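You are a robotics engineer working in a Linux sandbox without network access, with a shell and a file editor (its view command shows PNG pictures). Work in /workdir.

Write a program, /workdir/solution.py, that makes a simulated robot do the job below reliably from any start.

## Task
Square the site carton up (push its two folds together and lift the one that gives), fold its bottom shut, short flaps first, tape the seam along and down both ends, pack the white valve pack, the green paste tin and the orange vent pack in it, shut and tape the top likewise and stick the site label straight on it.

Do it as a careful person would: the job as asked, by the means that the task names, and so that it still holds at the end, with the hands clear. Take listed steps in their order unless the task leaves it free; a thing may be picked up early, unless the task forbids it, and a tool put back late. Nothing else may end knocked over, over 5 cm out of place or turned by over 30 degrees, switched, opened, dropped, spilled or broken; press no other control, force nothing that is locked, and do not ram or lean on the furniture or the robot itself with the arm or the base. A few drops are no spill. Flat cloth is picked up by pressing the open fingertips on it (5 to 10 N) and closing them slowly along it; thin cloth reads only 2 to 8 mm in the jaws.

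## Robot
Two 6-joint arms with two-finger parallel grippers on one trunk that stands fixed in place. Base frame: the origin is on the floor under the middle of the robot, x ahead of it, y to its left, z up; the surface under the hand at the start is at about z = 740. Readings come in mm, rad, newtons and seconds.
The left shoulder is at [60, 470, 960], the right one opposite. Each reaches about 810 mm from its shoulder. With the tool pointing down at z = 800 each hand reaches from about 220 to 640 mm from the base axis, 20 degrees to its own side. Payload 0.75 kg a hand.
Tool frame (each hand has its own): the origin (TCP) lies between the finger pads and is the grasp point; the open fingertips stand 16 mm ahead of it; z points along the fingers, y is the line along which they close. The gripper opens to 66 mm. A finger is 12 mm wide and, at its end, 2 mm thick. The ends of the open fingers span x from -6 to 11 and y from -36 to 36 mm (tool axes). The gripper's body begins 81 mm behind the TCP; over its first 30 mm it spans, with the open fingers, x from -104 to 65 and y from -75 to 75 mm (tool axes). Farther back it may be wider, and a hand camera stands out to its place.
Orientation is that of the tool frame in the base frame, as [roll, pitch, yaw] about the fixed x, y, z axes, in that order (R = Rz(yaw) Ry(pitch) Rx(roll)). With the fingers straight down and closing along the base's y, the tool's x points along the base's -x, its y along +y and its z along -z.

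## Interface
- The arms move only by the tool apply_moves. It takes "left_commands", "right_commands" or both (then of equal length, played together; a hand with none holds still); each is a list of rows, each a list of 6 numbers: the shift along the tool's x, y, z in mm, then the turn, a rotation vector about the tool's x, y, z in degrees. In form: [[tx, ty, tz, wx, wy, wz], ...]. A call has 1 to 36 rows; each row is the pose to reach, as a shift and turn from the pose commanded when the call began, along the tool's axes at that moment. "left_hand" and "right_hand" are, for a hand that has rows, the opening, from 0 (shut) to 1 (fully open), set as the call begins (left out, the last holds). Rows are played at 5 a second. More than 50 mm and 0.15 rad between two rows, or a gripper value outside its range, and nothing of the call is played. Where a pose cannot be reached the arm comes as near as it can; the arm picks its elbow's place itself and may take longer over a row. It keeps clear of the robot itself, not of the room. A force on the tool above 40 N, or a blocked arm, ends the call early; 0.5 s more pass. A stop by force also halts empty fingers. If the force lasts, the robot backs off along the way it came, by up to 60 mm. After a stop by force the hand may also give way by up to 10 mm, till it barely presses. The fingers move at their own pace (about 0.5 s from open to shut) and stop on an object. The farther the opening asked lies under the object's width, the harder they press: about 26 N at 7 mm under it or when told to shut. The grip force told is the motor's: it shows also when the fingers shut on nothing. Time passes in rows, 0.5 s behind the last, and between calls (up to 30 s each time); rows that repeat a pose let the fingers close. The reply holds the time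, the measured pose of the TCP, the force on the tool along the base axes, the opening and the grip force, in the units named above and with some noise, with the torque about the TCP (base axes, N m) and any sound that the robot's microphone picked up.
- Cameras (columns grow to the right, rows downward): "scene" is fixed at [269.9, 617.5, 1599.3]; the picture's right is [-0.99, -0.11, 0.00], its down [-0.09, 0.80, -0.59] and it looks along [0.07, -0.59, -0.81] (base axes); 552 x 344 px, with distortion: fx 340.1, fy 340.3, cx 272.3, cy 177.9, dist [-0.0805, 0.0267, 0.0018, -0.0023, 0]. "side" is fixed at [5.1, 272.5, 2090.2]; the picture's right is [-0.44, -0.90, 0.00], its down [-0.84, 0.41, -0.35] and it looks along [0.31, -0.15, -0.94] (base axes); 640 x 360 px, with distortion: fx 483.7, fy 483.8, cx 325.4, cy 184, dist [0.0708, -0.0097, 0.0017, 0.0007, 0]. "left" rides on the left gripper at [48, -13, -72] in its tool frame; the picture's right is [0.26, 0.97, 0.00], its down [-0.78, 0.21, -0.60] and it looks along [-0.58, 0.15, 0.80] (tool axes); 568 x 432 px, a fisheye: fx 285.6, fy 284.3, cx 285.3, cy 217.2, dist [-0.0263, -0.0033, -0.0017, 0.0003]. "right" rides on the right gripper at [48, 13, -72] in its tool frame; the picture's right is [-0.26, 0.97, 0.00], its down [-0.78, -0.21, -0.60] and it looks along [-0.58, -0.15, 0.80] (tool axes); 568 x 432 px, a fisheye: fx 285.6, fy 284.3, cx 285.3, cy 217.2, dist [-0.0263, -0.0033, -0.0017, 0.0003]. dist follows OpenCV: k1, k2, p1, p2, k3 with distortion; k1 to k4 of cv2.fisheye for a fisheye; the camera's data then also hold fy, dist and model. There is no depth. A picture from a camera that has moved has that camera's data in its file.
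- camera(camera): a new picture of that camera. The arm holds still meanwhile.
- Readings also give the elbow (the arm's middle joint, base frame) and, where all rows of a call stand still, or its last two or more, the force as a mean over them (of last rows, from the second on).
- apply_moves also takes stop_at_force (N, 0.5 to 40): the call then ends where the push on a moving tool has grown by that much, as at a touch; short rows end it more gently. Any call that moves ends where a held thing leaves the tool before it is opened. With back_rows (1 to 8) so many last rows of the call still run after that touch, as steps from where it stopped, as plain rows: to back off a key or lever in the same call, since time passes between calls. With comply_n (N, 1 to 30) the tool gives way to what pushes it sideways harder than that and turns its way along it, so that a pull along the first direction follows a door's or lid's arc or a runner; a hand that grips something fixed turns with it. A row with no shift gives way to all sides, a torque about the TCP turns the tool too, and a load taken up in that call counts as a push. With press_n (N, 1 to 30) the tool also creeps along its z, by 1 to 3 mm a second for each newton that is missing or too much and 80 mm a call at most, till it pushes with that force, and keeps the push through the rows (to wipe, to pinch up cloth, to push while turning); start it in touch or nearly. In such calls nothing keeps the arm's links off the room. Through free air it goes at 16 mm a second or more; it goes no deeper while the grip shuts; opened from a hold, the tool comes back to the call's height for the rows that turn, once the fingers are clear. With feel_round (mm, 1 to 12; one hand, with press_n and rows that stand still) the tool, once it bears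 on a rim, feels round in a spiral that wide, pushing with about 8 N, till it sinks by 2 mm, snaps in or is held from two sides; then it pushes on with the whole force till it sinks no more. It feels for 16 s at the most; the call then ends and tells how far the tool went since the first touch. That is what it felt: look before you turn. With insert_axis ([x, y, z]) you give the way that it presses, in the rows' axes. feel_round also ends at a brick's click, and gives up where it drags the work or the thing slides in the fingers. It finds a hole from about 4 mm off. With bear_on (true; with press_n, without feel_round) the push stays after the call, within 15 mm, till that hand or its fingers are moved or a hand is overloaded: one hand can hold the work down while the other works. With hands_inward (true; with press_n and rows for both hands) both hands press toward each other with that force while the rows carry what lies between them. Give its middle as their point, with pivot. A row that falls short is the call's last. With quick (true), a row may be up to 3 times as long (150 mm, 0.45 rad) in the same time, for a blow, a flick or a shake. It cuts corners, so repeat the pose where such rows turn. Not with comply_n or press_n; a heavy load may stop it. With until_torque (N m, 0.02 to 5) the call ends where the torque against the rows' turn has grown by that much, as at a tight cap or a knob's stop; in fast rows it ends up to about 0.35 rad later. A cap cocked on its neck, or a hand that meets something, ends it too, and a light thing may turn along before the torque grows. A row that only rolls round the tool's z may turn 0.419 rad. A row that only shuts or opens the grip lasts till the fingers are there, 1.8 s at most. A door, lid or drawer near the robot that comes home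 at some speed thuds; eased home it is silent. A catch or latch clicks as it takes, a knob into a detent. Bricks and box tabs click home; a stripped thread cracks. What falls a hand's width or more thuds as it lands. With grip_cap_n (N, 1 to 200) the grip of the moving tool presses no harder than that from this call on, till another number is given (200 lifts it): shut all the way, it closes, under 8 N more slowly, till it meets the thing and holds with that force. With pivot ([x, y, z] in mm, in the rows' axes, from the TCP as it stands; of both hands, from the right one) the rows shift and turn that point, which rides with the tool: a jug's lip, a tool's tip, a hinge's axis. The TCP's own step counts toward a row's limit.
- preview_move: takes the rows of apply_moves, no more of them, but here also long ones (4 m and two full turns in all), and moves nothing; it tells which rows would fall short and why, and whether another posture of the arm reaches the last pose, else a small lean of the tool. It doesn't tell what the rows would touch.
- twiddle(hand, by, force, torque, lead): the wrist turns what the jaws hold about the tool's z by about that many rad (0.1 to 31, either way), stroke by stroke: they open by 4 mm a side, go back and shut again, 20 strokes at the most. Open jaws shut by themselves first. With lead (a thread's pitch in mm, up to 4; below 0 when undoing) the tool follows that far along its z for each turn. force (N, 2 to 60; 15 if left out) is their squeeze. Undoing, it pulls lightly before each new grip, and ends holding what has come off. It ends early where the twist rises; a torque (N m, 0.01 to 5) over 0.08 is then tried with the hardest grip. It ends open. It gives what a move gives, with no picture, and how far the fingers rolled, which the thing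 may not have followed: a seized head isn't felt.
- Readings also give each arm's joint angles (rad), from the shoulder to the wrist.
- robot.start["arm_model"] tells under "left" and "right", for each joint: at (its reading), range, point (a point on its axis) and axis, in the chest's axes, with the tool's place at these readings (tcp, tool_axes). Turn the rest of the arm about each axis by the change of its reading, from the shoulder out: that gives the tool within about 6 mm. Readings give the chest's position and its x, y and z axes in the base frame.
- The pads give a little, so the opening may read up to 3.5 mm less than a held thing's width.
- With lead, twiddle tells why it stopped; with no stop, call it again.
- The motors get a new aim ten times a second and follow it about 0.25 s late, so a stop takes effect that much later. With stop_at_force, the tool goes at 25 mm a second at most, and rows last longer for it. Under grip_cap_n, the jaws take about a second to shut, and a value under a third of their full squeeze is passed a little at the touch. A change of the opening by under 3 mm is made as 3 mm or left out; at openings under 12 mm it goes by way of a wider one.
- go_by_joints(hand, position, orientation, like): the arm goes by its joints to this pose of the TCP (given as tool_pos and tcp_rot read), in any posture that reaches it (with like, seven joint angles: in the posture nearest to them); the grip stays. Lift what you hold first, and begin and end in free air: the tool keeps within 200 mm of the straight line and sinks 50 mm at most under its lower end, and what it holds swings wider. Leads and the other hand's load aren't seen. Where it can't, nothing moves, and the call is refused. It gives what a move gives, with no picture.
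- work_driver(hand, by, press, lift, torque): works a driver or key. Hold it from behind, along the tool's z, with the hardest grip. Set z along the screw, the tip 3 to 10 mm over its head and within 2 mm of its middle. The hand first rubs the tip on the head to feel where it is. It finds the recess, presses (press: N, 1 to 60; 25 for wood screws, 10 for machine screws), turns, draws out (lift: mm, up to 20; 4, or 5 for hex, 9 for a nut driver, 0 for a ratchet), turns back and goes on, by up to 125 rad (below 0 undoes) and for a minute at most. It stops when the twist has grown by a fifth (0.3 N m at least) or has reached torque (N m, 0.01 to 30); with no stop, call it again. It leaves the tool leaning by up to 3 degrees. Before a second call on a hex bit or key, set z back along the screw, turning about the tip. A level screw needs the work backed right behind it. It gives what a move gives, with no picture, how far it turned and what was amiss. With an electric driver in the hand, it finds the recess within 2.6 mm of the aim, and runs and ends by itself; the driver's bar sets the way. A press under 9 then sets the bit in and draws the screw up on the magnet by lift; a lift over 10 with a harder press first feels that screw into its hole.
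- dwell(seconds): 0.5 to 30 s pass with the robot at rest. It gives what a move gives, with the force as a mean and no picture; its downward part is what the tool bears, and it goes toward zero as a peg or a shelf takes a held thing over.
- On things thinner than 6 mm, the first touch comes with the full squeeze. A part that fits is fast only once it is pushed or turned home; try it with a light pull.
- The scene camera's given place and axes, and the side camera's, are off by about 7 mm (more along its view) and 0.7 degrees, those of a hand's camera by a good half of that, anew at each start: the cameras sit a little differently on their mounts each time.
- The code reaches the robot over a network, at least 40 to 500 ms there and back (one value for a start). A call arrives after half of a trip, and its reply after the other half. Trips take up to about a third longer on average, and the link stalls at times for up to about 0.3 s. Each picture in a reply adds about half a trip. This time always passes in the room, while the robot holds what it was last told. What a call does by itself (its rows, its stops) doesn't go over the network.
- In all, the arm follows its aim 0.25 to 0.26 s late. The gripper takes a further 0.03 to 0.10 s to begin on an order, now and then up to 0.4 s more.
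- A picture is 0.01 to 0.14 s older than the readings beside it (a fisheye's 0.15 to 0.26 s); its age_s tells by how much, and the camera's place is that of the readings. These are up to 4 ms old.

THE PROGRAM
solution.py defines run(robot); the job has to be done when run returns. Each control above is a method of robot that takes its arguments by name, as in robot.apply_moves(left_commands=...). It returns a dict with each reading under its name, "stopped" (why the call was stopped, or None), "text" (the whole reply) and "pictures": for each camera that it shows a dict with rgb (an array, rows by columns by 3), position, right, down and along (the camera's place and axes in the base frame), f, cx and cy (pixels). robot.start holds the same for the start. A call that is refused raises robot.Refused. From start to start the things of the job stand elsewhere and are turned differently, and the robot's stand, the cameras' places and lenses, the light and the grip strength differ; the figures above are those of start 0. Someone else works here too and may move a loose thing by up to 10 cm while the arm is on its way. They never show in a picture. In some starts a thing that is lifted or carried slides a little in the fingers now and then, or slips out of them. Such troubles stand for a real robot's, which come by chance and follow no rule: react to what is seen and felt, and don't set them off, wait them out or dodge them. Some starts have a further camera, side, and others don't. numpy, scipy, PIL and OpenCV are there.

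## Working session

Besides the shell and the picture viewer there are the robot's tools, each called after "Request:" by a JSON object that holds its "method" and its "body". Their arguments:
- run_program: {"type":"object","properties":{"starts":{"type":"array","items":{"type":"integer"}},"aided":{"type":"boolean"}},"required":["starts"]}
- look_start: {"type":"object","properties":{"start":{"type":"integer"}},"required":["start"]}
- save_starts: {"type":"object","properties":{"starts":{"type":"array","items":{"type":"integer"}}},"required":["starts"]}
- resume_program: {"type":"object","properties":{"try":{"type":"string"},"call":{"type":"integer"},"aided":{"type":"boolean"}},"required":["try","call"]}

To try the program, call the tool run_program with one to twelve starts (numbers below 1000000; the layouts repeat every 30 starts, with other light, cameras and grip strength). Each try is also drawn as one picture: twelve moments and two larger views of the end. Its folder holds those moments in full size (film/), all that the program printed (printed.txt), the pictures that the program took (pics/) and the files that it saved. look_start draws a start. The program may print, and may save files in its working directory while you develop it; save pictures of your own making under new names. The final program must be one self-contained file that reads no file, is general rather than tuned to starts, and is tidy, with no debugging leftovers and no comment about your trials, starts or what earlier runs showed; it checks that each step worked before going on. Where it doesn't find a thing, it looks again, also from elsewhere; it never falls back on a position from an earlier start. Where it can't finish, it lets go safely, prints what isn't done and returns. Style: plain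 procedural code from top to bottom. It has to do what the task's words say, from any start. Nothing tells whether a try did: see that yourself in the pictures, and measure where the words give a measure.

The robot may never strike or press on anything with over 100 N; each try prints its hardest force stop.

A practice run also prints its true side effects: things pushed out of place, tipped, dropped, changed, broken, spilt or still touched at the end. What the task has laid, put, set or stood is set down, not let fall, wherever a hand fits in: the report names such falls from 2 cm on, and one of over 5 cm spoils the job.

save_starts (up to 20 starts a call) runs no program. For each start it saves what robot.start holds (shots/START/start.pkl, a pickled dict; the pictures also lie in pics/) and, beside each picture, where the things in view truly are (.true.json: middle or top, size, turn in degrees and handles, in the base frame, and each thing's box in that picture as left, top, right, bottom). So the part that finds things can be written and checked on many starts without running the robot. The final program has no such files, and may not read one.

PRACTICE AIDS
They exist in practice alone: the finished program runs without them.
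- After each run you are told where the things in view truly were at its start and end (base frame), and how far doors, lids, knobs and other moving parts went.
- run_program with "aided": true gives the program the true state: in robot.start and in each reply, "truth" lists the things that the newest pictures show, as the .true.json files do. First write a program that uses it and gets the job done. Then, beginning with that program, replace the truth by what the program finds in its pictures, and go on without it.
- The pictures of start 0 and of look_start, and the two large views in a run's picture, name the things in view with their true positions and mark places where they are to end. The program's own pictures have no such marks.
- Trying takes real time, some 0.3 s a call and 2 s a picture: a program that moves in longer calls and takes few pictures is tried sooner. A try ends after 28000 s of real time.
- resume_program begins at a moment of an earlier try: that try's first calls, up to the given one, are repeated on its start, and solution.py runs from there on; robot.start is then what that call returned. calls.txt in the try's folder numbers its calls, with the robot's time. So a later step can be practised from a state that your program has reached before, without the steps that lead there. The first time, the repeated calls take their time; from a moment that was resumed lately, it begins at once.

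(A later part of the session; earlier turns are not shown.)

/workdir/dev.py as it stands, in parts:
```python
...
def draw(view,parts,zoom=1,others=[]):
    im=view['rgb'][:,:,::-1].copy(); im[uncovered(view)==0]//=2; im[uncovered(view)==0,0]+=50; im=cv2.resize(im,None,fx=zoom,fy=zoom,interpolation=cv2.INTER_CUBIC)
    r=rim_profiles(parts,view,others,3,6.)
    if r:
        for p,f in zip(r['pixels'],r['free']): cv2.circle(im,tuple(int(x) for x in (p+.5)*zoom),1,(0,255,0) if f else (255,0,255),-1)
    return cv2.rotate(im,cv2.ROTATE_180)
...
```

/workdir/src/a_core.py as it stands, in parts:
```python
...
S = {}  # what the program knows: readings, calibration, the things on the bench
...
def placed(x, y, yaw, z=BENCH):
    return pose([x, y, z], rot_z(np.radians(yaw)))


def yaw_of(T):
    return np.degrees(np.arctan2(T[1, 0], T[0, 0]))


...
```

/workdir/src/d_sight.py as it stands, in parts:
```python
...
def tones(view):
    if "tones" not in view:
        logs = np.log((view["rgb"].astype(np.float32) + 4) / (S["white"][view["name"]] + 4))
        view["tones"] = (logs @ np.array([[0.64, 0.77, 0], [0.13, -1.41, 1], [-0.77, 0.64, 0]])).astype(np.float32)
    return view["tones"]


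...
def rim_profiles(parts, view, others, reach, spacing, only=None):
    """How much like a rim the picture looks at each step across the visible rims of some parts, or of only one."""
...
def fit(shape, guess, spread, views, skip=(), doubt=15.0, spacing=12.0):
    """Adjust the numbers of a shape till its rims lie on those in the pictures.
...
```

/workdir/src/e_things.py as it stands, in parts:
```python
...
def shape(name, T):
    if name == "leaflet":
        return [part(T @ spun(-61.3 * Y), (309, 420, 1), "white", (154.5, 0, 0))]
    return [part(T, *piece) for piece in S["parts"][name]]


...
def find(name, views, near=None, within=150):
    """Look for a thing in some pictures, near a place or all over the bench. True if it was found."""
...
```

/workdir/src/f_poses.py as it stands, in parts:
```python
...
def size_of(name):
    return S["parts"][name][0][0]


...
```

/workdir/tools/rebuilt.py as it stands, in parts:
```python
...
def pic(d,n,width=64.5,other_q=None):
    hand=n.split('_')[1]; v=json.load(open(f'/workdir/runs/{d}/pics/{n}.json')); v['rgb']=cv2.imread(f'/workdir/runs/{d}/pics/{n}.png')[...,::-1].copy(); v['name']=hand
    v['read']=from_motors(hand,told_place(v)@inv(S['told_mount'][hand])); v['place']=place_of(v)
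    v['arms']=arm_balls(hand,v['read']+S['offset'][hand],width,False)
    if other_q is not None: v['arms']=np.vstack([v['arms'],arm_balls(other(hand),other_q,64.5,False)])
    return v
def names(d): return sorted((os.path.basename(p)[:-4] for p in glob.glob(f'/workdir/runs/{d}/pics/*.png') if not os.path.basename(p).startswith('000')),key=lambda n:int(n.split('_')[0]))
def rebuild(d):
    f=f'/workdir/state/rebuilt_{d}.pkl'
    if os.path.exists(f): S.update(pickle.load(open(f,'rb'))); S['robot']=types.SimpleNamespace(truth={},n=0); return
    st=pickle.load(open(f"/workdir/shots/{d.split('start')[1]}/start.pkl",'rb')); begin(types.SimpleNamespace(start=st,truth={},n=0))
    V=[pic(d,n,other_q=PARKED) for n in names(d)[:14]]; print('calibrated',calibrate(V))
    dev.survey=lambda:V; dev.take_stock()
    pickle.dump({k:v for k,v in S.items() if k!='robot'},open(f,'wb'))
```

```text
truly, at the start (base frame, mm): site carton middle [407.0, -155.0, 742.0], turned -68.0 degrees; white valve pack middle [381.0, 52.0, 759.0], turned 103.0 degrees; site carton inside top [365.0, -172.0, 818.0], turned -68.0 degrees; green paste tin middle [402.0, 211.0, 758.0], turned 176.0 degrees; orange vent pack middle [307.0, 237.0, 756.0], turned 20.0 degrees; site label middle [528.0, 108.0, 815.0], turned -107.0 degrees; site carton left bottom flap middle [315.0, -154.0, 748.0], turned to 0.0 degrees (shut 90.0, open 0.0); site carton left wall middle [394.0, -123.0, 748.0], turned to 2.0 degrees (shut 90.0, open 0.0); site carton front bottom flap middle [324.0, -188.0, 742.0], turned to 0.0 degrees (shut 90.0, open 0.0); label feeder middle [553.0, 101.0, 777.0], turned -107.0 degrees; site carton left top flap middle [473.0, -91.0, 748.0], turned to 0.0 degrees (shut 90.0,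 open 0.0); site carton front top flap middle [489.0, -123.0, 742.0], turned to 0.0 degrees (shut 90.0, open 0.0); site carton back bottom flap middle [380.0, -327.0, 751.0], turned to 0.0 degrees (shut 90.0, open 0.0); site carton back wall middle [462.0, -295.0, 751.0], turned to 178.0 degrees (shut 90.0, open 0.0); site carton right bottom flap middle [396.0, -359.0, 744.0], turned to -0.0 degrees (shut 90.0, open 0.0); site carton right wall middle [475.0, -327.0, 744.0], turned to 2.0 degrees (shut 90.0, open 0.0)
truly, at the end (base frame, mm): site carton middle [474.0, -86.0, 792.0], turned -39.0 degrees; white valve pack middle [382.0, -92.0, 766.0], turned 54.0 degrees; site carton inside top [425.0, -146.0, 748.0], turned -39.0 degrees; green paste tin middle [500.0, -161.0, 765.0], turned 161.0 degrees; orange vent pack middle [441.0, -124.0, 759.0], turned 51.0 degrees; site label middle [445.0, -121.0, 845.0], turned -129.0 degrees; blue tape gun middle [516.0, -491.0, 769.0], turned 5.0 degrees; site carton back top flap middle [400.0, -175.0, 843.0], turned to 90.1 degrees (shut 90.0, open 0.0); site carton right top flap middle [482.0, -191.0, 839.0], turned to 90.0 degrees (shut 90.0, open 0.0); site carton back wall middle [376.0, -204.0, 792.0], turned to 89.4 degrees (shut 90.0, open 0.0)
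truly, parts that move: site carton left bottom flap turns from 90 (shut) to 0 (open) degrees: 0 at the start, 0 to 139.1 on the way, 89.7 at the end; site carton left wall turns from 90 (shut) to 0 (open) degrees: 2 at the start, 2 to 134.3 on the way, 90.6 at the end; site carton front bottom flap turns from 90 (shut) to 0 (open) degrees: 0 at the start, -7.3 to 90.3 on the way, 90 at the end; site carton left top flap turns from 90 (shut) to 0 (open) degrees: 0 at the start, 0 to 127.6 on the way, 90 at the end; site carton front top flap turns from 90 (shut) to 0 (open) degrees: 0 at the start, -1.3 to 90.3 on the way, 90.3 at the end; site carton back bottom flap turns from 90 (shut) to 0 (open) degrees: 0 at the start, -0.3 to 90.3 on the way, 90 at the end; site carton back wall turns from 90 (shut) to 0 (open) degrees: 178 at the start, 45.7 to 178 on the way, 89.4 at the end; site carton right bottom flap turns from 90 (shut) to 0 (open) degrees: -0 at the start, -0 to 136 on the way, 89.7 at the end
Tape: 227 mm along the seam, and down the ends 50 mm and 50 mm
Mishap: the valve pack is no longer where it was
Mishap: stopped in row 1 (right hand): the held thing left the tool; the commanded pose is now the measured one
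Tape: 227 mm along the seam, and down the ends 50 mm and 50 mm
Label: -0.2 degrees askew
The carton is packed, taped and labelled.

start 177: the program ran to its end; ended at 1813 s after 896 calls; force stops 0; side effects: none; picture: runs/120_start177/film.png
truly, at the start (base frame, mm): site carton middle [462.0, -136.0, 742.0], turned -61.0 degrees; white valve pack middle [450.0, 245.0, 759.0], turned 143.0 degrees; site carton inside top [423.0, -157.0, 818.0], turned -61.0 degrees; green paste tin middle [616.0, 226.0, 758.0], turned -71.0 degrees; orange vent pack middle [448.0, 97.0, 756.0], turned -103.0 degrees; site label middle [595.0, 98.0, 815.0], turned -97.0 degrees; site carton left bottom flap middle [371.0, -146.0, 748.0], turned to 0.0 degrees (shut 90.0, open 0.0); site carton front bottom flap middle [385.0, -178.0, 742.0], turned to 0.0 degrees (shut 90.0, open 0.0); site carton left wall middle [446.0, -105.0, 748.0], turned to 2.0 degrees (shut 90.0, open 0.0); site carton back bottom flap middle [457.0, -310.0, 751.0], turned to 0.0 degrees (shut 90.0, open 0.0); site carton back wall middle [535.0, -267.0, 751.0], turned to 178.0 degrees (shut 90.0, open 0.0); site carton left top flap middle [520.0, -64.0, 748.0], turned to 0.0 degrees (shut 90.0, open 0.0); site carton front top flap middle [540.0, -93.0, 742.0], turned to 0.0 degrees (shut 90.0, open 0.0); site carton back top flap middle [612.0, -224.0, 751.0], turned to 0.0 degrees (shut 90.0, open 0.0); label feeder middle [621.0, 95.0, 777.0], turned -97.0 degrees
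truly, at the end (base frame, mm): site carton middle [477.0, -96.0, 792.0], turned -41.0 degrees; white valve pack middle [386.0, -104.0, 766.0], turned -129.0 degrees; site carton inside top [427.0, -154.0, 748.0], turned -41.0 degrees; green paste tin middle [500.0, -177.0, 765.0], turned -37.0 degrees; orange vent pack middle [442.0, -134.0, 759.0], turned -132.0 degrees; site label middle [446.0, -127.0, 845.0], turned -132.0 degrees; blue tape gun middle [555.0, -572.0, 769.0], turned 6.0 degrees; site carton back top flap middle [399.0, -181.0, 843.0], turned to 90.2 degrees (shut 90.0, open 0.0); site carton right top flap middle [481.0, -201.0, 839.0], turned to 90.0 degrees (shut 90.0, open 0.0); site carton back wall middle [374.0, -210.0, 792.0], turned to 89.0 degrees (shut 90.0, open 0.0)
truly, parts that move: site carton left bottom flap turns from 90 (shut) to 0 (open) degrees: 0 at the start, 0 to 136.6 on the way, 89.7 at the end; site carton front bottom flap turns from 90 (shut) to 0 (open) degrees: 0 at the start, -8.5 to 90.3 on the way, 90 at the end; site carton left wall turns from 90 (shut) to 0 (open) degrees: 2 at the start, 2 to 135 on the way, 91 at the end; site carton back bottom flap turns from 90 (shut) to 0 (open) degrees: 0 at the start, -0.2 to 90.3 on the way, 90 at the end; site carton back wall turns from 90 (shut) to 0 (open) degrees: 178 at the start, 45 to 178 on the way, 89 at the end; site carton left top flap turns from 90 (shut) to 0 (open) degrees: 0 at the start, 0 to 128.8 on the way, 90 at the end; site carton front top flap turns from 90 (shut) to 0 (open) degrees: 0 at the start, -0.4 to 90.3 on the way, 90.3 at the end; site carton back top flap turns from 90 (shut) to 0 (open) degrees: 0 at the start, -1.1 to 90.3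 on the way, 90.2 at the end
Tape: 227 mm along the seam, and down the ends 50 mm and 50 mm
Mishap: the vent pack is no longer where it was
Tape: 227 mm along the seam, and down the ends 50 mm and 50 mm
Label: 0.2 degrees askew
The carton is packed, taped and labelled.

start 179: the program ran to its end; ended at 2139 s after 937 calls; force stops 0; side effects: none; picture: runs/120_start179/film.png
truly, at the start (base frame, mm): site carton middle [327.0, -116.0, 742.0], turned -74.0 degrees; white valve pack middle [396.0, 170.0, 759.0], turned -94.0 degrees; site carton inside top [284.0, -128.0, 818.0], turned -74.0 degrees; green paste tin middle [536.0, 275.0, 758.0], turned 162.0 degrees; orange vent pack middle [300.0, 186.0, 756.0], turned 26.0 degrees; site label middle [482.0, 143.0, 815.0], turned -84.0 degrees; label feeder middle [508.0, 145.0, 777.0], turned -84.0 degrees; site carton left wall middle [318.0, -83.0, 748.0], turned to 2.0 degrees (shut 90.0, open 0.0); site carton left bottom flap middle [236.0, -105.0, 748.0], turned to 0.0 degrees (shut 90.0, open 0.0); site carton front bottom flap middle [242.0, -140.0, 742.0], turned to 0.0 degrees (shut 90.0, open 0.0); site carton back wall middle [368.0, -261.0, 751.0], turned to 178.0 degrees (shut 90.0, open 0.0); site carton left top flap middle [400.0, -60.0, 748.0], turned to 0.0 degrees (shut 90.0, open 0.0); site carton front top flap middle [413.0, -93.0, 742.0], turned to 0.0 degrees (shut 90.0, open 0.0); site carton back bottom flap middle [282.0, -285.0, 751.0], turned to 0.0 degrees (shut 90.0, open 0.0); site carton back top flap middle [453.0, -237.0, 751.0], turned to 0.0 degrees (shut 90.0, open 0.0); blue tape gun middle [431.0, -430.0, 769.0], turned 11.0 degrees
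truly, at the end (base frame, mm): site carton middle [460.0, -94.0, 792.0], turned -40.0 degrees; white valve pack middle [369.0, -99.0, 766.0], turned 50.0 degrees; site carton inside top [410.0, -153.0, 748.0], turned -40.0 degrees; green paste tin middle [482.0, -173.0, 765.0], turned -174.0 degrees; orange vent pack middle [424.0, -133.0, 759.0], turned 50.0 degrees; site label middle [429.0, -124.0, 845.0], turned -130.0 degrees; blue tape gun middle [431.0, -429.0, 769.0], turned 11.0 degrees; site carton back top flap middle [383.0, -181.0, 843.0], turned to 90.1 degrees (shut 90.0, open 0.0); site carton right top flap middle [466.0, -199.0, 839.0], turned to 89.9 degrees (shut 90.0, open 0.0); site carton back wall middle [359.0, -210.0, 792.0], turned to 89.2 degrees (shut 90.0, open 0.0)
truly, parts that move: site carton left wall turns from 90 (shut) to 0 (open) degrees: 2 at the start, 2 to 135 on the way, 90.8 at the end; site carton left bottom flap turns from 90 (shut) to 0 (open) degrees: 0 at the start, 0 to 136.5 on the way, 89.7 at the end; site carton front bottom flap turns from 90 (shut) to 0 (open) degrees: 0 at the start, -9.1 to 90.3 on the way, 90 at the end; site carton back wall turns from 90 (shut) to 0 (open) degrees: 178 at the start, 45.1 to 178 on the way, 89.2 at the end; site carton left top flap turns from 90 (shut) to 0 (open) degrees: 0 at the start, 0 to 126.9 on the way, 89.9 at the end; site carton front top flap turns from 90 (shut) to 0 (open) degrees: 0 at the start, -0.3 to 90.3 on the way, 90.2 at the end; site carton back bottom flap turns from 90 (shut) to 0 (open) degrees: 0 at the start, -0.2 to 90.3 on the way, 90 at the end; site carton back top flap turns from 90 (shut) to 0 (open) degrees: 0 at the start, -1.8 to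 90.3 on the way, 90.1 at the end
Tape: 227 mm along the seam, and down the ends 50 mm and 50 mm
Mishap: stopped in row 6 (left hand): the held thing left the tool; the commanded pose is now the measured one
Tape: 227 mm along the seam, and down the ends 50 mm and 50 mm
Label: -0.1 degrees askew
Mishap: stopped in row 11 (right hand): the held thing left the tool; the commanded pose is now the measured one
The carton is packed, taped and labelled.

start 600006: the program ran to its end; ended at 1864 s after 920 calls; force stops 0; side effects: none; picture: runs/120_start600006/film.png
truly, at the start (base frame, mm): site carton middle [528.0, -229.0, 742.0], turned -101.0 degrees; white valve pack middle [357.0, 89.0, 759.0], turned 55.0 degrees; site carton inside top [484.0, -220.0, 818.0], turned -101.0 degrees; green paste tin middle [457.0, 204.0, 758.0], turned -17.0 degrees; orange vent pack middle [562.0, 146.0, 756.0], turned -82.0 degrees; site label middle [580.0, 0.0, 815.0], turned -90.0 degrees; site carton left bottom flap middle [452.0, -178.0, 748.0], turned to 0.0 degrees (shut 90.0, open 0.0); site carton front bottom flap middle [441.0, -212.0, 742.0], turned to 0.0 degrees (shut 90.0, open 0.0); site carton back bottom flap middle [412.0, -359.0, 751.0], turned to 0.0 degrees (shut 90.0, open 0.0); site carton left wall middle [535.0, -194.0, 748.0], turned to 2.0 degrees (shut 90.0, open 0.0); site carton right bottom flap middle [410.0, -394.0, 744.0], turned to -0.0 degrees (shut 90.0, open 0.0); site carton back wall middle [500.0, -376.0, 751.0], turned to 178.0 degrees (shut 90.0, open 0.0); site carton right wall middle [493.0, -410.0, 744.0], turned to 2.0 degrees (shut 90.0, open 0.0); site carton left top flap middle [618.0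, -210.0, 748.0], turned to 0.0 degrees (shut 90.0, open 0.0); site carton front top flap middle [615.0, -246.0, 742.0], turned to 0.0 degrees (shut 90.0, open 0.0); site carton back top flap middle [587.0, -393.0, 751.0], turned to 0.0 degrees (shut 90.0, open 0.0)
truly, at the end (base frame, mm): site carton middle [479.0, -91.0, 792.0], turned -34.0 degrees; white valve pack middle [388.0, -110.0, 766.0], turned 57.0 degrees; site carton inside top [436.0, -155.0, 748.0], turned -34.0 degrees; green paste tin middle [508.0, -170.0, 765.0], turned -20.0 degrees; orange vent pack middle [449.0, -135.0, 759.0], turned -125.0 degrees; site label middle [451.0, -128.0, 845.0], turned -125.0 degrees; blue tape gun middle [465.0, -634.0, 769.0], turned 9.0 degrees; site carton back top flap middle [414.0, -187.0, 843.0], turned to 90.2 degrees (shut 90.0, open 0.0); site carton back wall middle [393.0, -219.0, 792.0], turned to 90.2 degrees (shut 90.0, open 0.0)
truly, parts that move: site carton left bottom flap turns from 90 (shut) to 0 (open) degrees: 0 at the start, 0 to 130.8 on the way, 89.7 at the end; site carton front bottom flap turns from 90 (shut) to 0 (open) degrees: 0 at the start, -9.2 to 90.3 on the way, 90 at the end; site carton back bottom flap turns from 90 (shut) to 0 (open) degrees: 0 at the start, -0.1 to 90.3 on the way, 90 at the end; site carton left wall turns from 90 (shut) to 0 (open) degrees: 2 at the start, 2 to 133.5 on the way, 89.8 at the end; site carton right bottom flap turns from 90 (shut) to 0 (open) degrees: -0 at the start, -0 to 131 on the way, 89.7 at the end; site carton back wall turns from 90 (shut) to 0 (open) degrees: 178 at the start, 46.5 to 178 on the way, 90.2 at the end; site carton right wall turns from 90 (shut) to 0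 (open) degrees: 2 at the start, 2 to 133.5 on the way, 89.8 at the end; site carton left top flap turns from 90 (shut) to 0 (open) degrees: 0 at the start, 0 to 124.5 on the way, 90 at the end
Tape: 227 mm along the seam, and down the ends 50 mm and 50 mm
Mishap: the vent pack is no longer where it was
Tape: 227 mm along the seam, and down the ends 50 mm and 50 mm
Label: -0.9 degrees askew
The carton is packed, taped and labelled.

start 600013: the program ran to its end; ended at 2012 s after 992 calls; force stops 0; side effects: none; picture: runs/120_start600013/film.png
truly, at the start (base frame, mm): site carton middle [500.0, -203.0, 742.0], turned -62.0 degrees; white valve pack middle [391.0, -10.0, 759.0], turned -180.0 degrees; site carton inside top [460.0, -224.0, 818.0], turned -62.0 degrees; green paste tin middle [395.0, 219.0, 758.0], turned 18.0 degrees; orange vent pack middle [404.0, 119.0, 756.0], turned -120.0 degrees; site label middle [505.0, 40.0, 815.0], turned -104.0 degrees; site carton left bottom flap middle [408.0, -212.0, 748.0], turned to 0.0 degrees (shut 90.0, open 0.0); site carton front bottom flap middle [421.0, -244.0, 742.0], turned to 0.0 degrees (shut 90.0, open 0.0); label feeder middle [530.0, 34.0, 777.0], turned -104.0 degrees; site carton left wall middle [483.0, -172.0, 748.0], turned to 2.0 degrees (shut 90.0, open 0.0); site carton back bottom flap middle [491.0, -377.0, 751.0], turned to 0.0 degrees (shut 90.0, open 0.0); site carton left top flap middle [558.0, -132.0, 748.0], turned to 0.0 degrees (shut 90.0, open 0.0); site carton back wall middle [570.0, -335.0, 751.0], turned to 178.0 degrees (shut 90.0, open 0.0); site carton front top flap middle [578.0, -161.0, 742.0], turned to 0.0 degrees (shut 90.0,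 open 0.0); site carton back top flap middle [648.0, -294.0, 751.0], turned to 0.0 degrees (shut 90.0, open 0.0)
truly, at the end (base frame, mm): site carton middle [474.0, -109.0, 792.0], turned -44.0 degrees; white valve pack middle [381.0, -111.0, 766.0], turned 46.0 degrees; site carton inside top [421.0, -164.0, 748.0], turned -44.0 degrees; green paste tin middle [495.0, -194.0, 765.0], turned 42.0 degrees; site label middle [439.0, -138.0, 845.0], turned -134.0 degrees; blue tape gun middle [573.0, -594.0, 769.0], turned 33.0 degrees; site carton back top flap middle [393.0, -191.0, 843.0], turned to 90.1 degrees (shut 90.0, open 0.0); site carton right top flap middle [474.0, -215.0, 839.0], turned to 90.0 degrees (shut 90.0, open 0.0); site carton back wall middle [367.0, -219.0, 792.0], turned to 89.5 degrees (shut 90.0, open 0.0)
truly, parts that move: site carton left bottom flap turns from 90 (shut) to 0 (open) degrees: 0 at the start, 0 to 132.3 on the way, 89.7 at the end; site carton front bottom flap turns from 90 (shut) to 0 (open) degrees: 0 at the start, -3.5 to 90.3 on the way, 90 at the end; site carton left wall turns from 90 (shut) to 0 (open) degrees: 2 at the start, 2 to 135 on the way, 90.5 at the end; site carton back bottom flap turns from 90 (shut) to 0 (open) degrees: 0 at the start, -0.7 to 90.3 on the way, 90 at the end; site carton left top flap turns from 90 (shut) to 0 (open) degrees: 0 at the start, -0.3 to 128.8 on the way, 90 at the end; site carton back wall turns from 90 (shut) to 0 (open) degrees: 178 at the start, 45 to 178 on the way, 89.5 at the end; site carton front top flap turns from 90 (shut) to 0 (open) degrees: 0 at the start, -0.7 to 90.3 on the way, 90.3 at the end; site carton back top flap turns from 90 (shut) to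 0 (open) degrees: 0 at the start, -1.3 to 90.3 on the way, 90.1 at the end
Mishap: something is in the left hand's way
Tape: 227 mm along the seam, and down the ends 50 mm and 50 mm
Mishap: stopped in row 8 (right hand): the held thing left the tool; the commanded pose is now the measured one
Tape: 227 mm along the seam, and down the ends 50 mm and 50 mm
Label: -0.3 degrees askew
The carton is packed, taped and labelled.

start 600020: the program ran to its end; ended at 2017 s after 891 calls; force stops 0; side effects: none; picture: runs/120_start600020/film.png
truly, at the start (base frame, mm): white valve pack middle [382.0, -42.0, 759.0], turned 40.0 degrees; site carton inside top [439.0, -252.0, 818.0], turned -97.0 degrees; green paste tin middle [369.0, 67.0, 758.0], turned -107.0 degrees; orange vent pack middle [554.0, 189.0, 756.0], turned 105.0 degrees; site label middle [522.0, 50.0, 815.0], turned -97.0 degrees; site carton left bottom flap middle [404.0, -212.0, 748.0], turned to 0.0 degrees (shut 90.0, open 0.0); site carton front bottom flap middle [396.0, -246.0, 742.0], turned to 0.0 degrees (shut 90.0, open 0.0); site carton left wall middle [488.0, -222.0, 748.0], turned to 2.0 degrees (shut 90.0, open 0.0); site carton back bottom flap middle [378.0, -395.0, 751.0], turned to 0.0 degrees (shut 90.0, open 0.0); site carton back wall middle [466.0, -406.0, 751.0], turned to 178.0 degrees (shut 90.0, open 0.0); site carton left top flap middle [572.0, -232.0, 748.0], turned to 0.0 degrees (shut 90.0, open 0.0); site carton right bottom flap middle [378.0, -431.0, 744.0], turned to -0.0 degrees (shut 90.0, open 0.0); site carton front top flap middle [572.0, -267.0, 742.0], turned to 0.0 degrees (shut 90.0, open 0.0); site carton right wall middle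 [462.0, -441.0, 744.0], turned to 2.0 degrees (shut 90.0, open 0.0); site carton back top flap middle [554.0, -416.0, 751.0], turned to 0.0 degrees (shut 90.0, open 0.0); site carton right top flap middle [546.0, -450.0, 744.0], turned to -0.0 degrees (shut 90.0, open 0.0)
truly, at the end (base frame, mm): site carton middle [474.0, -99.0, 792.0], turned -43.0 degrees; white valve pack middle [386.0, -104.0, 766.0], turned 47.0 degrees; site carton inside top [422.0, -156.0, 748.0], turned -43.0 degrees; green paste tin middle [494.0, -185.0, 765.0], turned 140.0 degrees; orange vent pack middle [440.0, -132.0, 759.0], turned 46.0 degrees; site label middle [441.0, -128.0, 845.0], turned -133.0 degrees; blue tape gun middle [493.0, -649.0, 769.0], turned 2.0 degrees; site carton back top flap middle [393.0, -182.0, 843.0], turned to 90.2 degrees (shut 90.0, open 0.0); site carton right top flap middle [475.0, -204.0, 839.0], turned to 89.9 degrees (shut 90.0, open 0.0); site carton back wall middle [368.0, -210.0, 792.0], turned to 89.1 degrees (shut 90.0, open 0.0)
truly, parts that move: site carton left bottom flap turns from 90 (shut) to 0 (open) degrees: 0 at the start, 0 to 136.1 on the way, 89.7 at the end; site carton front bottom flap turns from 90 (shut) to 0 (open) degrees: 0 at the start, -5.7 to 90.3 on the way, 90 at the end; site carton left wall turns from 90 (shut) to 0 (open) degrees: 2 at the start, 2 to 135 on the way, 90.9 at the end; site carton back bottom flap turns from 90 (shut) to 0 (open) degrees: 0 at the start, -1.1 to 90.3 on the way, 90 at the end; site carton back wall turns from 90 (shut) to 0 (open) degrees: 178 at the start, 45 to 178 on the way, 89.1 at the end; site carton left top flap turns from 90 (shut) to 0 (open) degrees: 0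 at the start, -0.2 to 128 on the way, 89.9 at the end; site carton right bottom flap turns from 90 (shut) to 0 (open) degrees: -0 at the start, -0 to 132.8 on the way, 89.7 at the end; site carton front top flap turns from 90 (shut) to 0 (open) degrees: 0 at the start, -1.2 to 90.3 on the way, 90.3 at the end
Tape: 227 mm along the seam, and down the ends 50 mm and 50 mm
Mishap: the valve pack is no longer where it was
Tape: 227 mm along the seam, and down the ends 50 mm and 50 mm
Label: 0.2 degrees askew
The carton is packed, taped and labelled.

start 600021: the program ran to its end; ended at 1956 s after 907 calls; force stops 0; side effects: none; picture: runs/120_start600021/film.png
truly, at the start (base frame, mm): white valve pack middle [362.0, 57.0, 759.0], turned -162.0 degrees; site carton inside top [525.0, -214.0, 818.0], turned -90.0 degrees; green paste tin middle [528.0, 188.0, 758.0], turned 128.0 degrees; orange vent pack middle [380.0, -46.0, 756.0], turned -35.0 degrees; site label middle [482.0, 15.0, 815.0], turned -89.0 degrees; site carton front bottom flap middle [481.0, -214.0, 742.0], turned to 0.0 degrees (shut 90.0, open 0.0); site carton left bottom flap middle [485.0, -179.0, 748.0], turned to 0.0 degrees (shut 90.0, open 0.0); site carton back bottom flap middle [482.0, -364.0, 751.0], turned to 0.0 degrees (shut 90.0, open 0.0); label feeder middle [508.0, 16.0, 777.0], turned -89.0 degrees; site carton left wall middle [570.0, -179.0, 748.0], turned to 2.0 degrees (shut 90.0, open 0.0); site carton back wall middle [571.0, -364.0, 751.0], turned to 178.0 degrees (shut 90.0, open 0.0); site carton left top flap middle [655.0, -178.0, 748.0], turned to 0.0 degrees (shut 90.0, open 0.0); site carton front top flap middle [659.0,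 -213.0, 742.0], turned to 0.0 degrees (shut 90.0, open 0.0); site carton back top flap middle [660.0, -363.0, 751.0], turned to 0.0 degrees (shut 90.0, open 0.0)
truly, at the end (base frame, mm): site carton middle [487.0, -121.0, 792.0], turned -35.0 degrees; white valve pack middle [397.0, -136.0, 766.0], turned -122.0 degrees; green paste tin middle [515.0, -191.0, 765.0], turned 172.0 degrees; orange vent pack middle [455.0, -164.0, 759.0], turned 55.0 degrees; site label middle [456.0, -157.0, 845.0], turned -125.0 degrees; blue tape gun middle [542.0, -641.0, 769.0], turned 23.0 degrees; site carton back top flap middle [419.0, -214.0, 843.0], turned to 90.1 degrees (shut 90.0, open 0.0); site carton back wall middle [397.0, -245.0, 792.0], turned to 89.2 degrees (shut 90.0, open 0.0); site carton right top flap middle [503.0, -225.0, 839.0], turned to 90.0 degrees (shut 90.0, open 0.0)
truly, parts that move: site carton front bottom flap turns from 90 (shut) to 0 (open) degrees: 0 at the start, -6.8 to 90.3 on the way, 90 at the end; site carton left bottom flap turns from 90 (shut) to 0 (open) degrees: 0 at the start, 0 to 139.7 on the way, 89.7 at the end; site carton back bottom flap turns from 90 (shut) to 0 (open) degrees: 0 at the start, -0.9 to 90.3 on the way, 90 at the end; site carton left wall turns from 90 (shut) to 0 (open) degrees: 2 at the start, 2 to 135 on the way, 90.8 at the end; site carton back wall turns from 90 (shut) to 0 (open) degrees: 178 at the start, 45 to 178 on the way, 89.2 at the end; site carton left top flap turns from 90 (shut) to 0 (open) degrees: 0 at the start, -0.4 to 126.2 on the way, 90 at the end; site carton front top flap turns from 90 (shut) to 0 (open) degrees: 0 at the start, -0.6 to 90.3 on the way, 90.3 at the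 end; site carton back top flap turns from 90 (shut) to 0 (open) degrees: 0 at the start, -1.6 to 90.3 on the way, 90.1 at the end
Tape: 227 mm along the seam, and down the ends 50 mm and 50 mm
Tape: 227 mm along the seam, and down the ends 50 mm and 50 mm
Label: 0.8 degrees askew
The carton is packed, taped and labelled.

start 600017: the program ran to its end; ended at 1453 s after 672 calls; force stops 0; side effects: none; picture: runs/120_start600017/film.png
truly, at the start (base frame, mm): site carton middle [465.0, -125.0, 742.0], turned -90.0 degrees; white valve pack middle [378.0, 62.0, 759.0], turned 140.0 degrees; site carton inside top [420.0, -125.0, 818.0], turned -90.0 degrees; green paste tin middle [420.0, 254.0, 758.0], turned -157.0 degrees; orange vent pack middle [485.0, 51.0, 756.0], turned 91.0 degrees; site label middle [580.0, 100.0, 815.0], turned -90.0 degrees; site carton left bottom flap middle [380.0, -90.0, 748.0], turned to 0.0 degrees (shut 90.0, open 0.0); site carton front bottom flap middle [376.0, -125.0, 742.0], turned to 0.0 degrees (shut 90.0, open 0.0); site carton left wall middle [465.0, -90.0, 748.0], turned to 2.0 degrees (shut 90.0, open 0.0); site carton back bottom flap middle [376.0, -275.0, 751.0], turned to 0.0 degrees (shut 90.0, open 0.0); site carton right bottom flap middle [380.0, -310.0, 744.0], turned to -0.0 degrees (shut 90.0, open 0.0); site carton back wall middle [465.0, -275.0, 751.0], turned to 178.0 degrees (shut 90.0, open 0.0); site carton left top flap middle [550.0, -90.0, 748.0], turned to 0.0 degrees (shut 90.0, open 0.0); site carton right wall middle [465.0, -310.0, 744.0], turned to 2.0 degrees (shut 90.0, open 0.0); site carton front top flap middle [554.0, -125.0, 742.0], turned to 0.0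 degrees (shut 90.0, open 0.0); label feeder middle [606.0, 100.0, 777.0], turned -90.0 degrees
truly, at the end (base frame, mm): site carton middle [539.0, -235.0, 792.0], turned -54.0 degrees; white valve pack middle [367.0, 29.0, 759.0], turned 92.0 degrees; site carton inside top [477.0, -281.0, 748.0], turned -54.0 degrees; green paste tin middle [420.0, 254.0, 758.0], turned -157.0 degrees; orange vent pack middle [485.0, 51.0, 756.0], turned 91.0 degrees; site label middle [580.0, 100.0, 815.0], turned -90.0 degrees; site carton back top flap middle [412.0, -322.0, 881.0], turned to 0.0 degrees (shut 90.0, open 0.0); site carton right top flap middle [542.0, -369.0, 877.0], turned to -0.0 degrees (shut 90.0, open 0.0); blue tape gun middle [470.0, -627.0, 769.0], turned 4.0 degrees; site carton back wall middle [412.0, -322.0, 792.0], turned to 88.0 degrees (shut 90.0, open 0.0); site carton right wall middle [542.0, -369.0, 792.0], turned to 92.0 degrees (shut 90.0, open 0.0); site carton left top flap middle [410.0, -189.0, 877.0], turned to 1.2 degrees (shut 90.0, open 0.0); site carton front top flap middle [539.0, -236.0, 881.0], turned to 1.3 degrees (shut 90.0, open 0.0); site carton back bottom flap middle [443.0, -299.0, 742.0], turned to 90.2 degrees (shut 90.0, open 0.0); site carton right bottom flap middle [521.0, -337.0, 746.0], turned to 89.9 degrees (shut 90.0, open 0.0)
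truly, parts that move: site carton left bottom flap turns from 90 (shut) to 0 (open) degrees: 0 at the start, -0.2 to 134.8 on the way, 89.9 at the end; site carton front bottom flap turns from 90 (shut) to 0 (open) degrees: 0 at the start, -4.3 to 90.3 on the way, 90.1 at the end; site carton left wall turns from 90 (shut) to 0 (open) degrees: 2 at the start, 2 to 135 on the way, 92 at the end; site carton back bottom flap turns from 90 (shut) to 0 (open) degrees: 0 at the start, -0.3 to 90.3 on the way, 90.2 at the end; site carton right bottom flap turns from 90 (shut) to 0 (open) degrees: -0 at the start, -0 to 131.5 on the way, 89.9 at the end; site carton back wall turns from 90 (shut) to 0 (open) degrees: 178 at the start, 45 to 178 on the way, 88 at the end; site carton left top flap turns from 90 (shut) to 0 (open) degrees: 0 at the start, 0 to 1.4 on the way, 1.2 at the end; site carton right wall turns from 90 (shut) to 0 (open) degrees: 2 at the start, 2 to 135 on the way, 92 at the end
Tape: 227 mm along the seam, and down the ends 50 mm and 50 mm
Mishap: the valve pack is no longer where it was
Mishap: the valve pack is no longer where it was
Mishap: the valve pack is no longer where it was
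Mishap: the valve pack is no longer where it was
Mishap: the valve pack is no longer where it was
Mishap: the valve pack is no longer where it was
Not done: pack the valve pack; pack the paste tin; pack the vent pack; fold its top shut; tape the top; stick the label on; put the tape gun back; clear the hands

start 600009: the program ran to its end; ended at 1864 s after 864 calls; force stops 0; side effects: none; picture: runs/120_start600009/film.png
truly, at the start (base frame, mm): white valve pack middle [384.0, 36.0, 759.0], turned -36.0 degrees; site carton inside top [461.0, -220.0, 818.0], turned -74.0 degrees; green paste tin middle [350.0, 196.0, 758.0], turned 153.0 degrees; orange vent pack middle [520.0, 145.0, 756.0], turned -163.0 degrees; site label middle [580.0, 0.0, 815.0], turned -90.0 degrees; site carton left bottom flap middle [413.0, -198.0, 748.0], turned to 0.0 degrees (shut 90.0, open 0.0); site carton front bottom flap middle [419.0, -233.0, 742.0], turned to 0.0 degrees (shut 90.0, open 0.0); site carton left wall middle [494.0, -174.0, 748.0], turned to 2.0 degrees (shut 90.0, open 0.0); site carton left top flap middle [576.0, -150.0, 748.0], turned to 0.0 degrees (shut 90.0, open 0.0); site carton back bottom flap middle [461.0, -377.0, 751.0], turned to 0.0 degrees (shut 90.0, open 0.0); site carton front top flap middle [589.0, -182.0, 742.0], turned to 0.0 degrees (shut 90.0, open 0.0); label feeder middle [606.0, 0.0, 777.0], turned -90.0 degrees; site carton back wall middle [547.0, -351.0, 751.0], turned to 178.0 degrees (shut 90.0, open 0.0); site carton right bottom flap middle [475.0, -409.0, 744.0], turned to -0.0 degrees (shut 90.0, open 0.0)
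truly, at the end (base frame, mm): site carton middle [480.0, -102.0, 792.0], turned -34.0 degrees; white valve pack middle [391.0, -121.0, 766.0], turned -124.0 degrees; site carton inside top [437.0, -166.0, 748.0], turned -34.0 degrees; green paste tin middle [509.0, -177.0, 765.0], turned 148.0 degrees; orange vent pack middle [452.0, -147.0, 759.0], turned -124.0 degrees; site label middle [454.0, -135.0, 845.0], turned -123.0 degrees; blue tape gun middle [502.0, -558.0, 769.0], turned 16.0 degrees; site carton back top flap middle [415.0, -197.0, 843.0], turned to 90.1 degrees (shut 90.0, open 0.0); site carton back wall middle [394.0, -229.0, 792.0], turned to 89.8 degrees (shut 90.0, open 0.0); site carton right top flap middle [498.0, -206.0, 839.0], turned to 90.0 degrees (shut 90.0, open 0.0)
truly, parts that move: site carton left bottom flap turns from 90 (shut) to 0 (open) degrees: 0 at the start, 0 to 131.2 on the way, 89.7 at the end; site carton front bottom flap turns from 90 (shut) to 0 (open) degrees: 0 at the start, -9.3 to 90.3 on the way, 90 at the end; site carton left wall turns from 90 (shut) to 0 (open) degrees: 2 at the start, 2 to 133.8 on the way, 90.2 at the end; site carton left top flap turns from 90 (shut) to 0 (open) degrees: 0 at the start, 0 to 127.6 on the way, 90 at the end; site carton back bottom flap turns from 90 (shut) to 0 (open) degrees: 0 at the start, 0 to 90.3 on the way, 90 at the end; site carton front top flap turns from 90 (shut) to 0 (open) degrees: 0 at the start, -0.1 to 90.3 on the way, 90.3 at the end; site carton back wall turns from 90 (shut) to 0 (open) degrees: 178 at the start, 46.2 to 178 on the way, 89.8 at the end; site carton right bottom flap turns from 90 (shut) to 0 (open) degrees: -0 at the start,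 -0 to 133.3 on the way, 89.7 at the end
Tape: 227 mm along the seam, and down the ends 50 mm and 50 mm
Tape: 227 mm along the seam, and down the ends 50 mm and 50 mm
Label: 0.2 degrees askew
The carton is packed, taped and labelled.
```

```bash
cd /workdir; ls runs/120_start600017 runs/120_start600013; ls runs/120_start600017/pics | grep png | sort -n | tail -32 | tr '\n' ' '; echo; cat tools/sheet2.py; ls runs/120_start600013/pics | grep png | sort -n | tail -62 | tr '\n' ' '
```

```text
runs/120_start600013:
calls.txt
film
film.png
pics
printed.txt
solution.py

runs/120_start600017:
calls.txt
film
film.png
pics
printed.txt
solution.py
582_right.png 585_left.png 588_right.png 592_left.png 604_left.png 607_right.png 611_right.png 621_left.png 624_right.png 627_left.png 630_right.png 634_right.png 643_left.png 646_right.png 650_left.png 653_right.png 657_right.png 666_left.png 669_right.png 672_left.png 675_right.png 679_right.png 689_left.png 692_right.png 695_left.png 698_right.png 702_right.png 711_left.png 714_right.png 717_left.png 720_right.png 725_right.png 
import sys, cv2, numpy as np
d=sys.argv[1]; names=sys.argv[2:]
ims=[]
for n in names:
    im=cv2.imread(f"runs/{d}/pics/{n}.png"); im=cv2.resize(im,(568,432)); cv2.putText(im,n,(5,20),0,0.7,(0,0,255),2); ims.append(im)
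while len(ims)%3: ims.append(np.zeros_like(ims[0]))
cv2.imwrite("view/sheet.png",np.vstack([np.hstack(ims[i:i+3]) for i in range(0,len(ims),3)]))
562_right.png 569_right.png 576_right.png 579_left.png 582_right.png 585_left.png 588_right.png 593_left.png 607_left.png 610_right.png 614_right.png 630_right.png 633_left.png 636_right.png 639_left.png 643_right.png 647_left.png 660_left.png 663_right.png 667_right.png 684_right.png 687_left.png 691_right.png 704_left.png 708_right.png 727_left.png 731_right.png 739_left.png 743_right.png 760_left.png 764_right.png 779_left.png 783_right.png 800_left.png 802_right.png 810_left.png 814_right.png 817_right.png 820_right.png 827_right.png 832_right.png 892_right.png 895_right.png 898_right.png 909_right.png 912_right.png 915_right.png 934_right.png 937_right.png 940_right.png 943_left.png 946_right.png 949_left.png 952_right.png 955_left.png 965_left.png 1026_left.png 1030_right.png 1033_right.png 1036_right.png 1043_right.png 1047_right.png 
```

Request:
{"method": "save_starts", "body": {"starts": [600017,600013]}}

```text
shots/600017: start.pkl, pics/000_scene.true.json, pics/000_right.true.json, pics/000_left.true.json, pics/000_side.true.json
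shots/600013: start.pkl, pics/000_scene.true.json, pics/000_right.true.json, pics/000_left.true.json, pics/000_side.true.json
```

```bash
cd /workdir && python3 tools/sheet2.py 120_start600013 704_left 708_right 731_right && cp view/sheet.png view/sheet_b.png; python3 tools/sheet2.py 120_start600017 604_left 607_right 611_right
```

```text
(no output)
```

View /workdir/view/sheet.png

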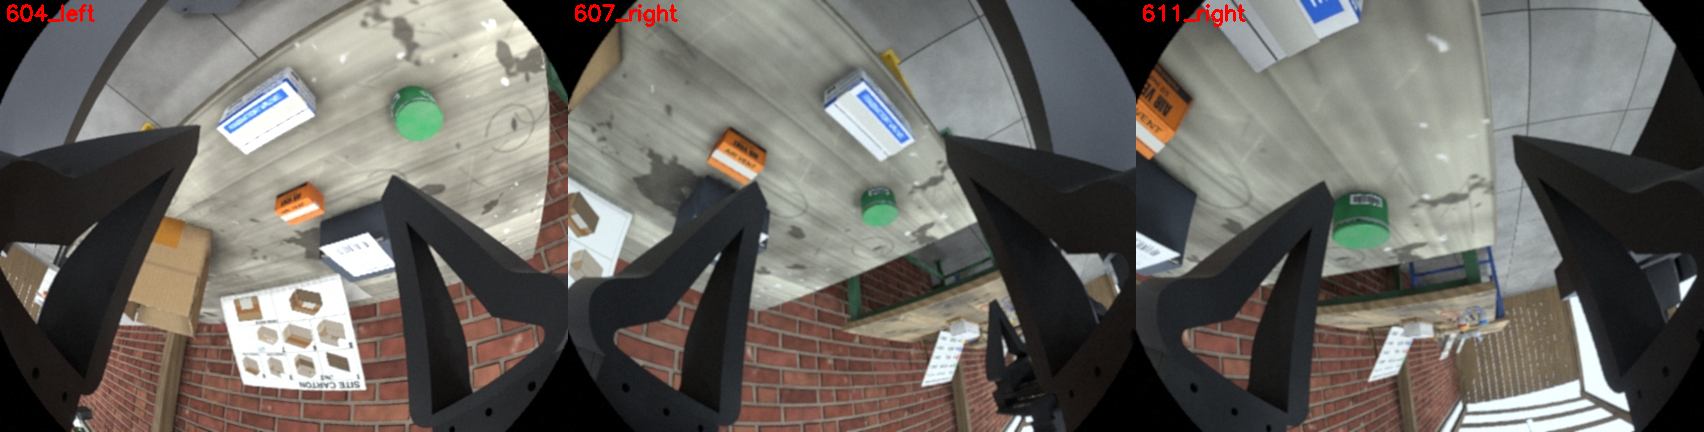

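View /workdir/view/sheet_b.png

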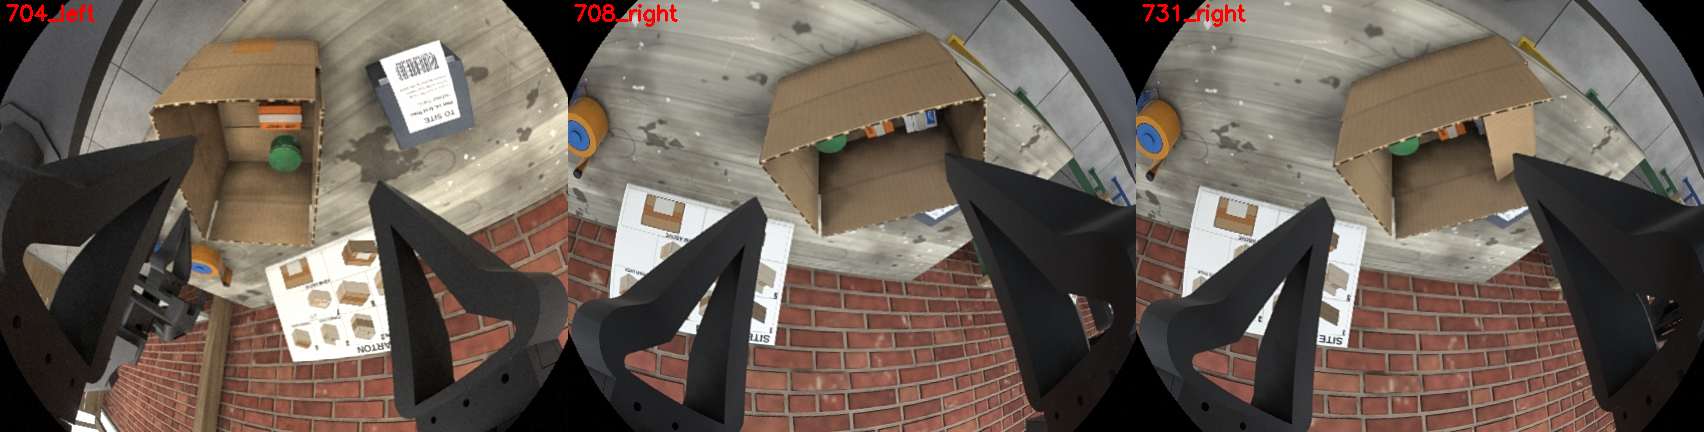

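```bash
cd /workdir && cat > /tmp/t17.py <<'E'
import sys; sys.path.insert(0,'/workdir/tools')
from rebuilt import *
d='120_start600017'; rebuild(d); N=names(d); name='valve pack'
print(S['at'][name][:2,3], S['edge'])
ims=[]
for a,b,c in (('585_left','588_right','592_left'),('604_left','607_right','611_right'),('627_left','630_right','634_right'),('650_left','653_right','657_right'),('672_left','675_right','679_right'),('695_left','698_right','702_right'),('717_left','720_right','725_right')):
    ok=find(name,[pic(d,a),pic(d,b)],S['at'][name],150); T=S['at'][name]; v=pic(d,c)
    numbers,share,sd=fit(lambda p: shape(name, placed(*p)), [*T[:2, 3], yaw_of(T)],[5,5,3],[v],[name],8,8)
    r=rim_profiles(shape(name,placed(*numbers)),v,[],3,8)
    print(c,ok,T[:2,3],round(yaw_of(T),1),size_of(name),'->',numbers,'share %.2f'%share,sd,len(r['index']),r['score'].max(1).round(2))
    if c in('611_right','634_right'): ims+= [draw(v,shape(name,T),2)[560:,300:1100],draw(v,shape(name,placed(*numbers)),2)[560:,300:1100]]
    if c=='611_right': t=tones(v); print('tones top',t[20,110],t[30,150],'bench',t[80,150]); S['mishaps']=1
cv2.imwrite('view/a.png',np.vstack([np.hstack(ims[:2]),np.hstack(ims[2:])]))
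E
sed -i 's/^d=/np.set_printoptions(precision=2)\nd=/' /tmp/t17.py; python3 /tmp/t17.py; cat src/l_pack.py | sed -n 1,75p
```

```text
calibrated True


# ---------------------------------------------------------------- packing

def plan_taking(name, T):
    return choose(lambda heading: rate_grip(R, name, T, packing_grip(name, heading)), product(headings(name)))


def seen_inside(name):
    """Whether a look into the open carton from above shows a good in it."""
    K = S["carton"]["K"]
    views = first_sight(R, (aimed(R, at(K, [0, 15, -HEIGHT / 2]), away * turn(heading * Z) @ turn(slope * Y) @ X, roll)
                            for away, slope, heading, roll in product((300, 340), (84, 76), (35, 10, 60), (0, 30, -30))))
    score = spot(THINGS[name][:1], views, K[:3, 3], np.full(2, 130), list(yaw_of(K) + np.arange(-90, 90, 15)),
                 lambda points: (np.abs(at(inv(K), points)[..., :2]) < [95, 60]).all(2))[0][0]
    return score > 0.17


def check_swing():
    """Look whether the valve pack, which is held off its middle, has swung down in the right hand's jaws."""
    def hanging(p):
        return inv(taken @ turned(pose(p[:3]), TIP, p[3] * Y))

    check_hold()
    _, name, taken = S["in hand"]
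    if name == "valve pack":
        views = [look(R)]
        tries = [fit(lambda p: shape(name, tool(R) @ hanging(p)), [0, 0, 0, angle], [5, 2, 5, 8], views, CARTON, 12, 5)
                 for angle in range(0, 121, 15)]
        numbers, share, _ = best_fit(tries)
        if numbers[3] > 20 and share > tries[0][1] + 0.2:
            carry(R, good_balls(name, hanging(numbers)), 1.0)
            raise Trouble(f"the {name} has swung down in the fingers")


def pack(name):
    """Bring a good within the right hand's reach, and set it on the carton's floor."""
    def handy(T):
        return plan_taking(name, T)[0] > 14

    if name in S["packed"]:
        return
    S["work"] = plan_packing(MOVABLE)
    place_carton(lambda K: 99 if np.hypot(*(K - S["work"])[:2, 3]) < 15 and abs(yaw_of(K) - yaw_of(S["work"])) < 6 else 0)
    for _ in range(5):
        rating, (heading,) = plan_taking(name, see(name))
        if rating > 6:
            break
        if not (move_good(name, handy) or shove_good(name) or move_good(name, handy, -6)):
            raise Trouble(f"the {name} cannot be brought within reach")
    take_good(R, name, packing_grip(name, heading))
    box = S["carton"]
    inward, outward = stowing(box["K"], name, 38 * (sind(box["upper"][NEAR]) - sind(box["upper"][FAR])))
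    travel(R, inward[0], then=inward, speed=150)
    settle(R, inward[0])
    check_swing()
    width = opening(R)
    follow({R: inward[1:3]}, 60)
    settle(R, inward[2])
    check_swing()
    follow({R: inward[3:4]}, 40)
    if opening(R) > width + 0.7:
        raise Trouble(f"the {name} has caught on the carton")
    follow({R: inward[4:]}, 25, push={R: -1.5 * Z})
    check_hold()
    release()
    del S["room"][name]
    S["packed"].add(name)
    follow({R: outward}, 60)
    if not seen_inside(name):
        S["doubts"].append(f"the {name} was let go in the carton but not seen there")


# ---------------------------------------------------------------- the label
Traceback (most recent call last):
  File "/tmp/t17.py", line 4, in <module>
    d='120_start600017'; rebuild(d); N=names(d); name='valve pack'
                         ~~~~~~~^^^
  File "/workdir/tools/rebuilt.py", line 16, in rebuild
    dev.survey=lambda:V; dev.take_stock()
                         ~~~~~~~~~~~~~~^^
  File "/workdir/src/e_things.py", line 154, in take_stock
    raise Trouble("not found on the bench: " + ", ".join(missing))
dev.Trouble: not found on the bench: flat carton
```

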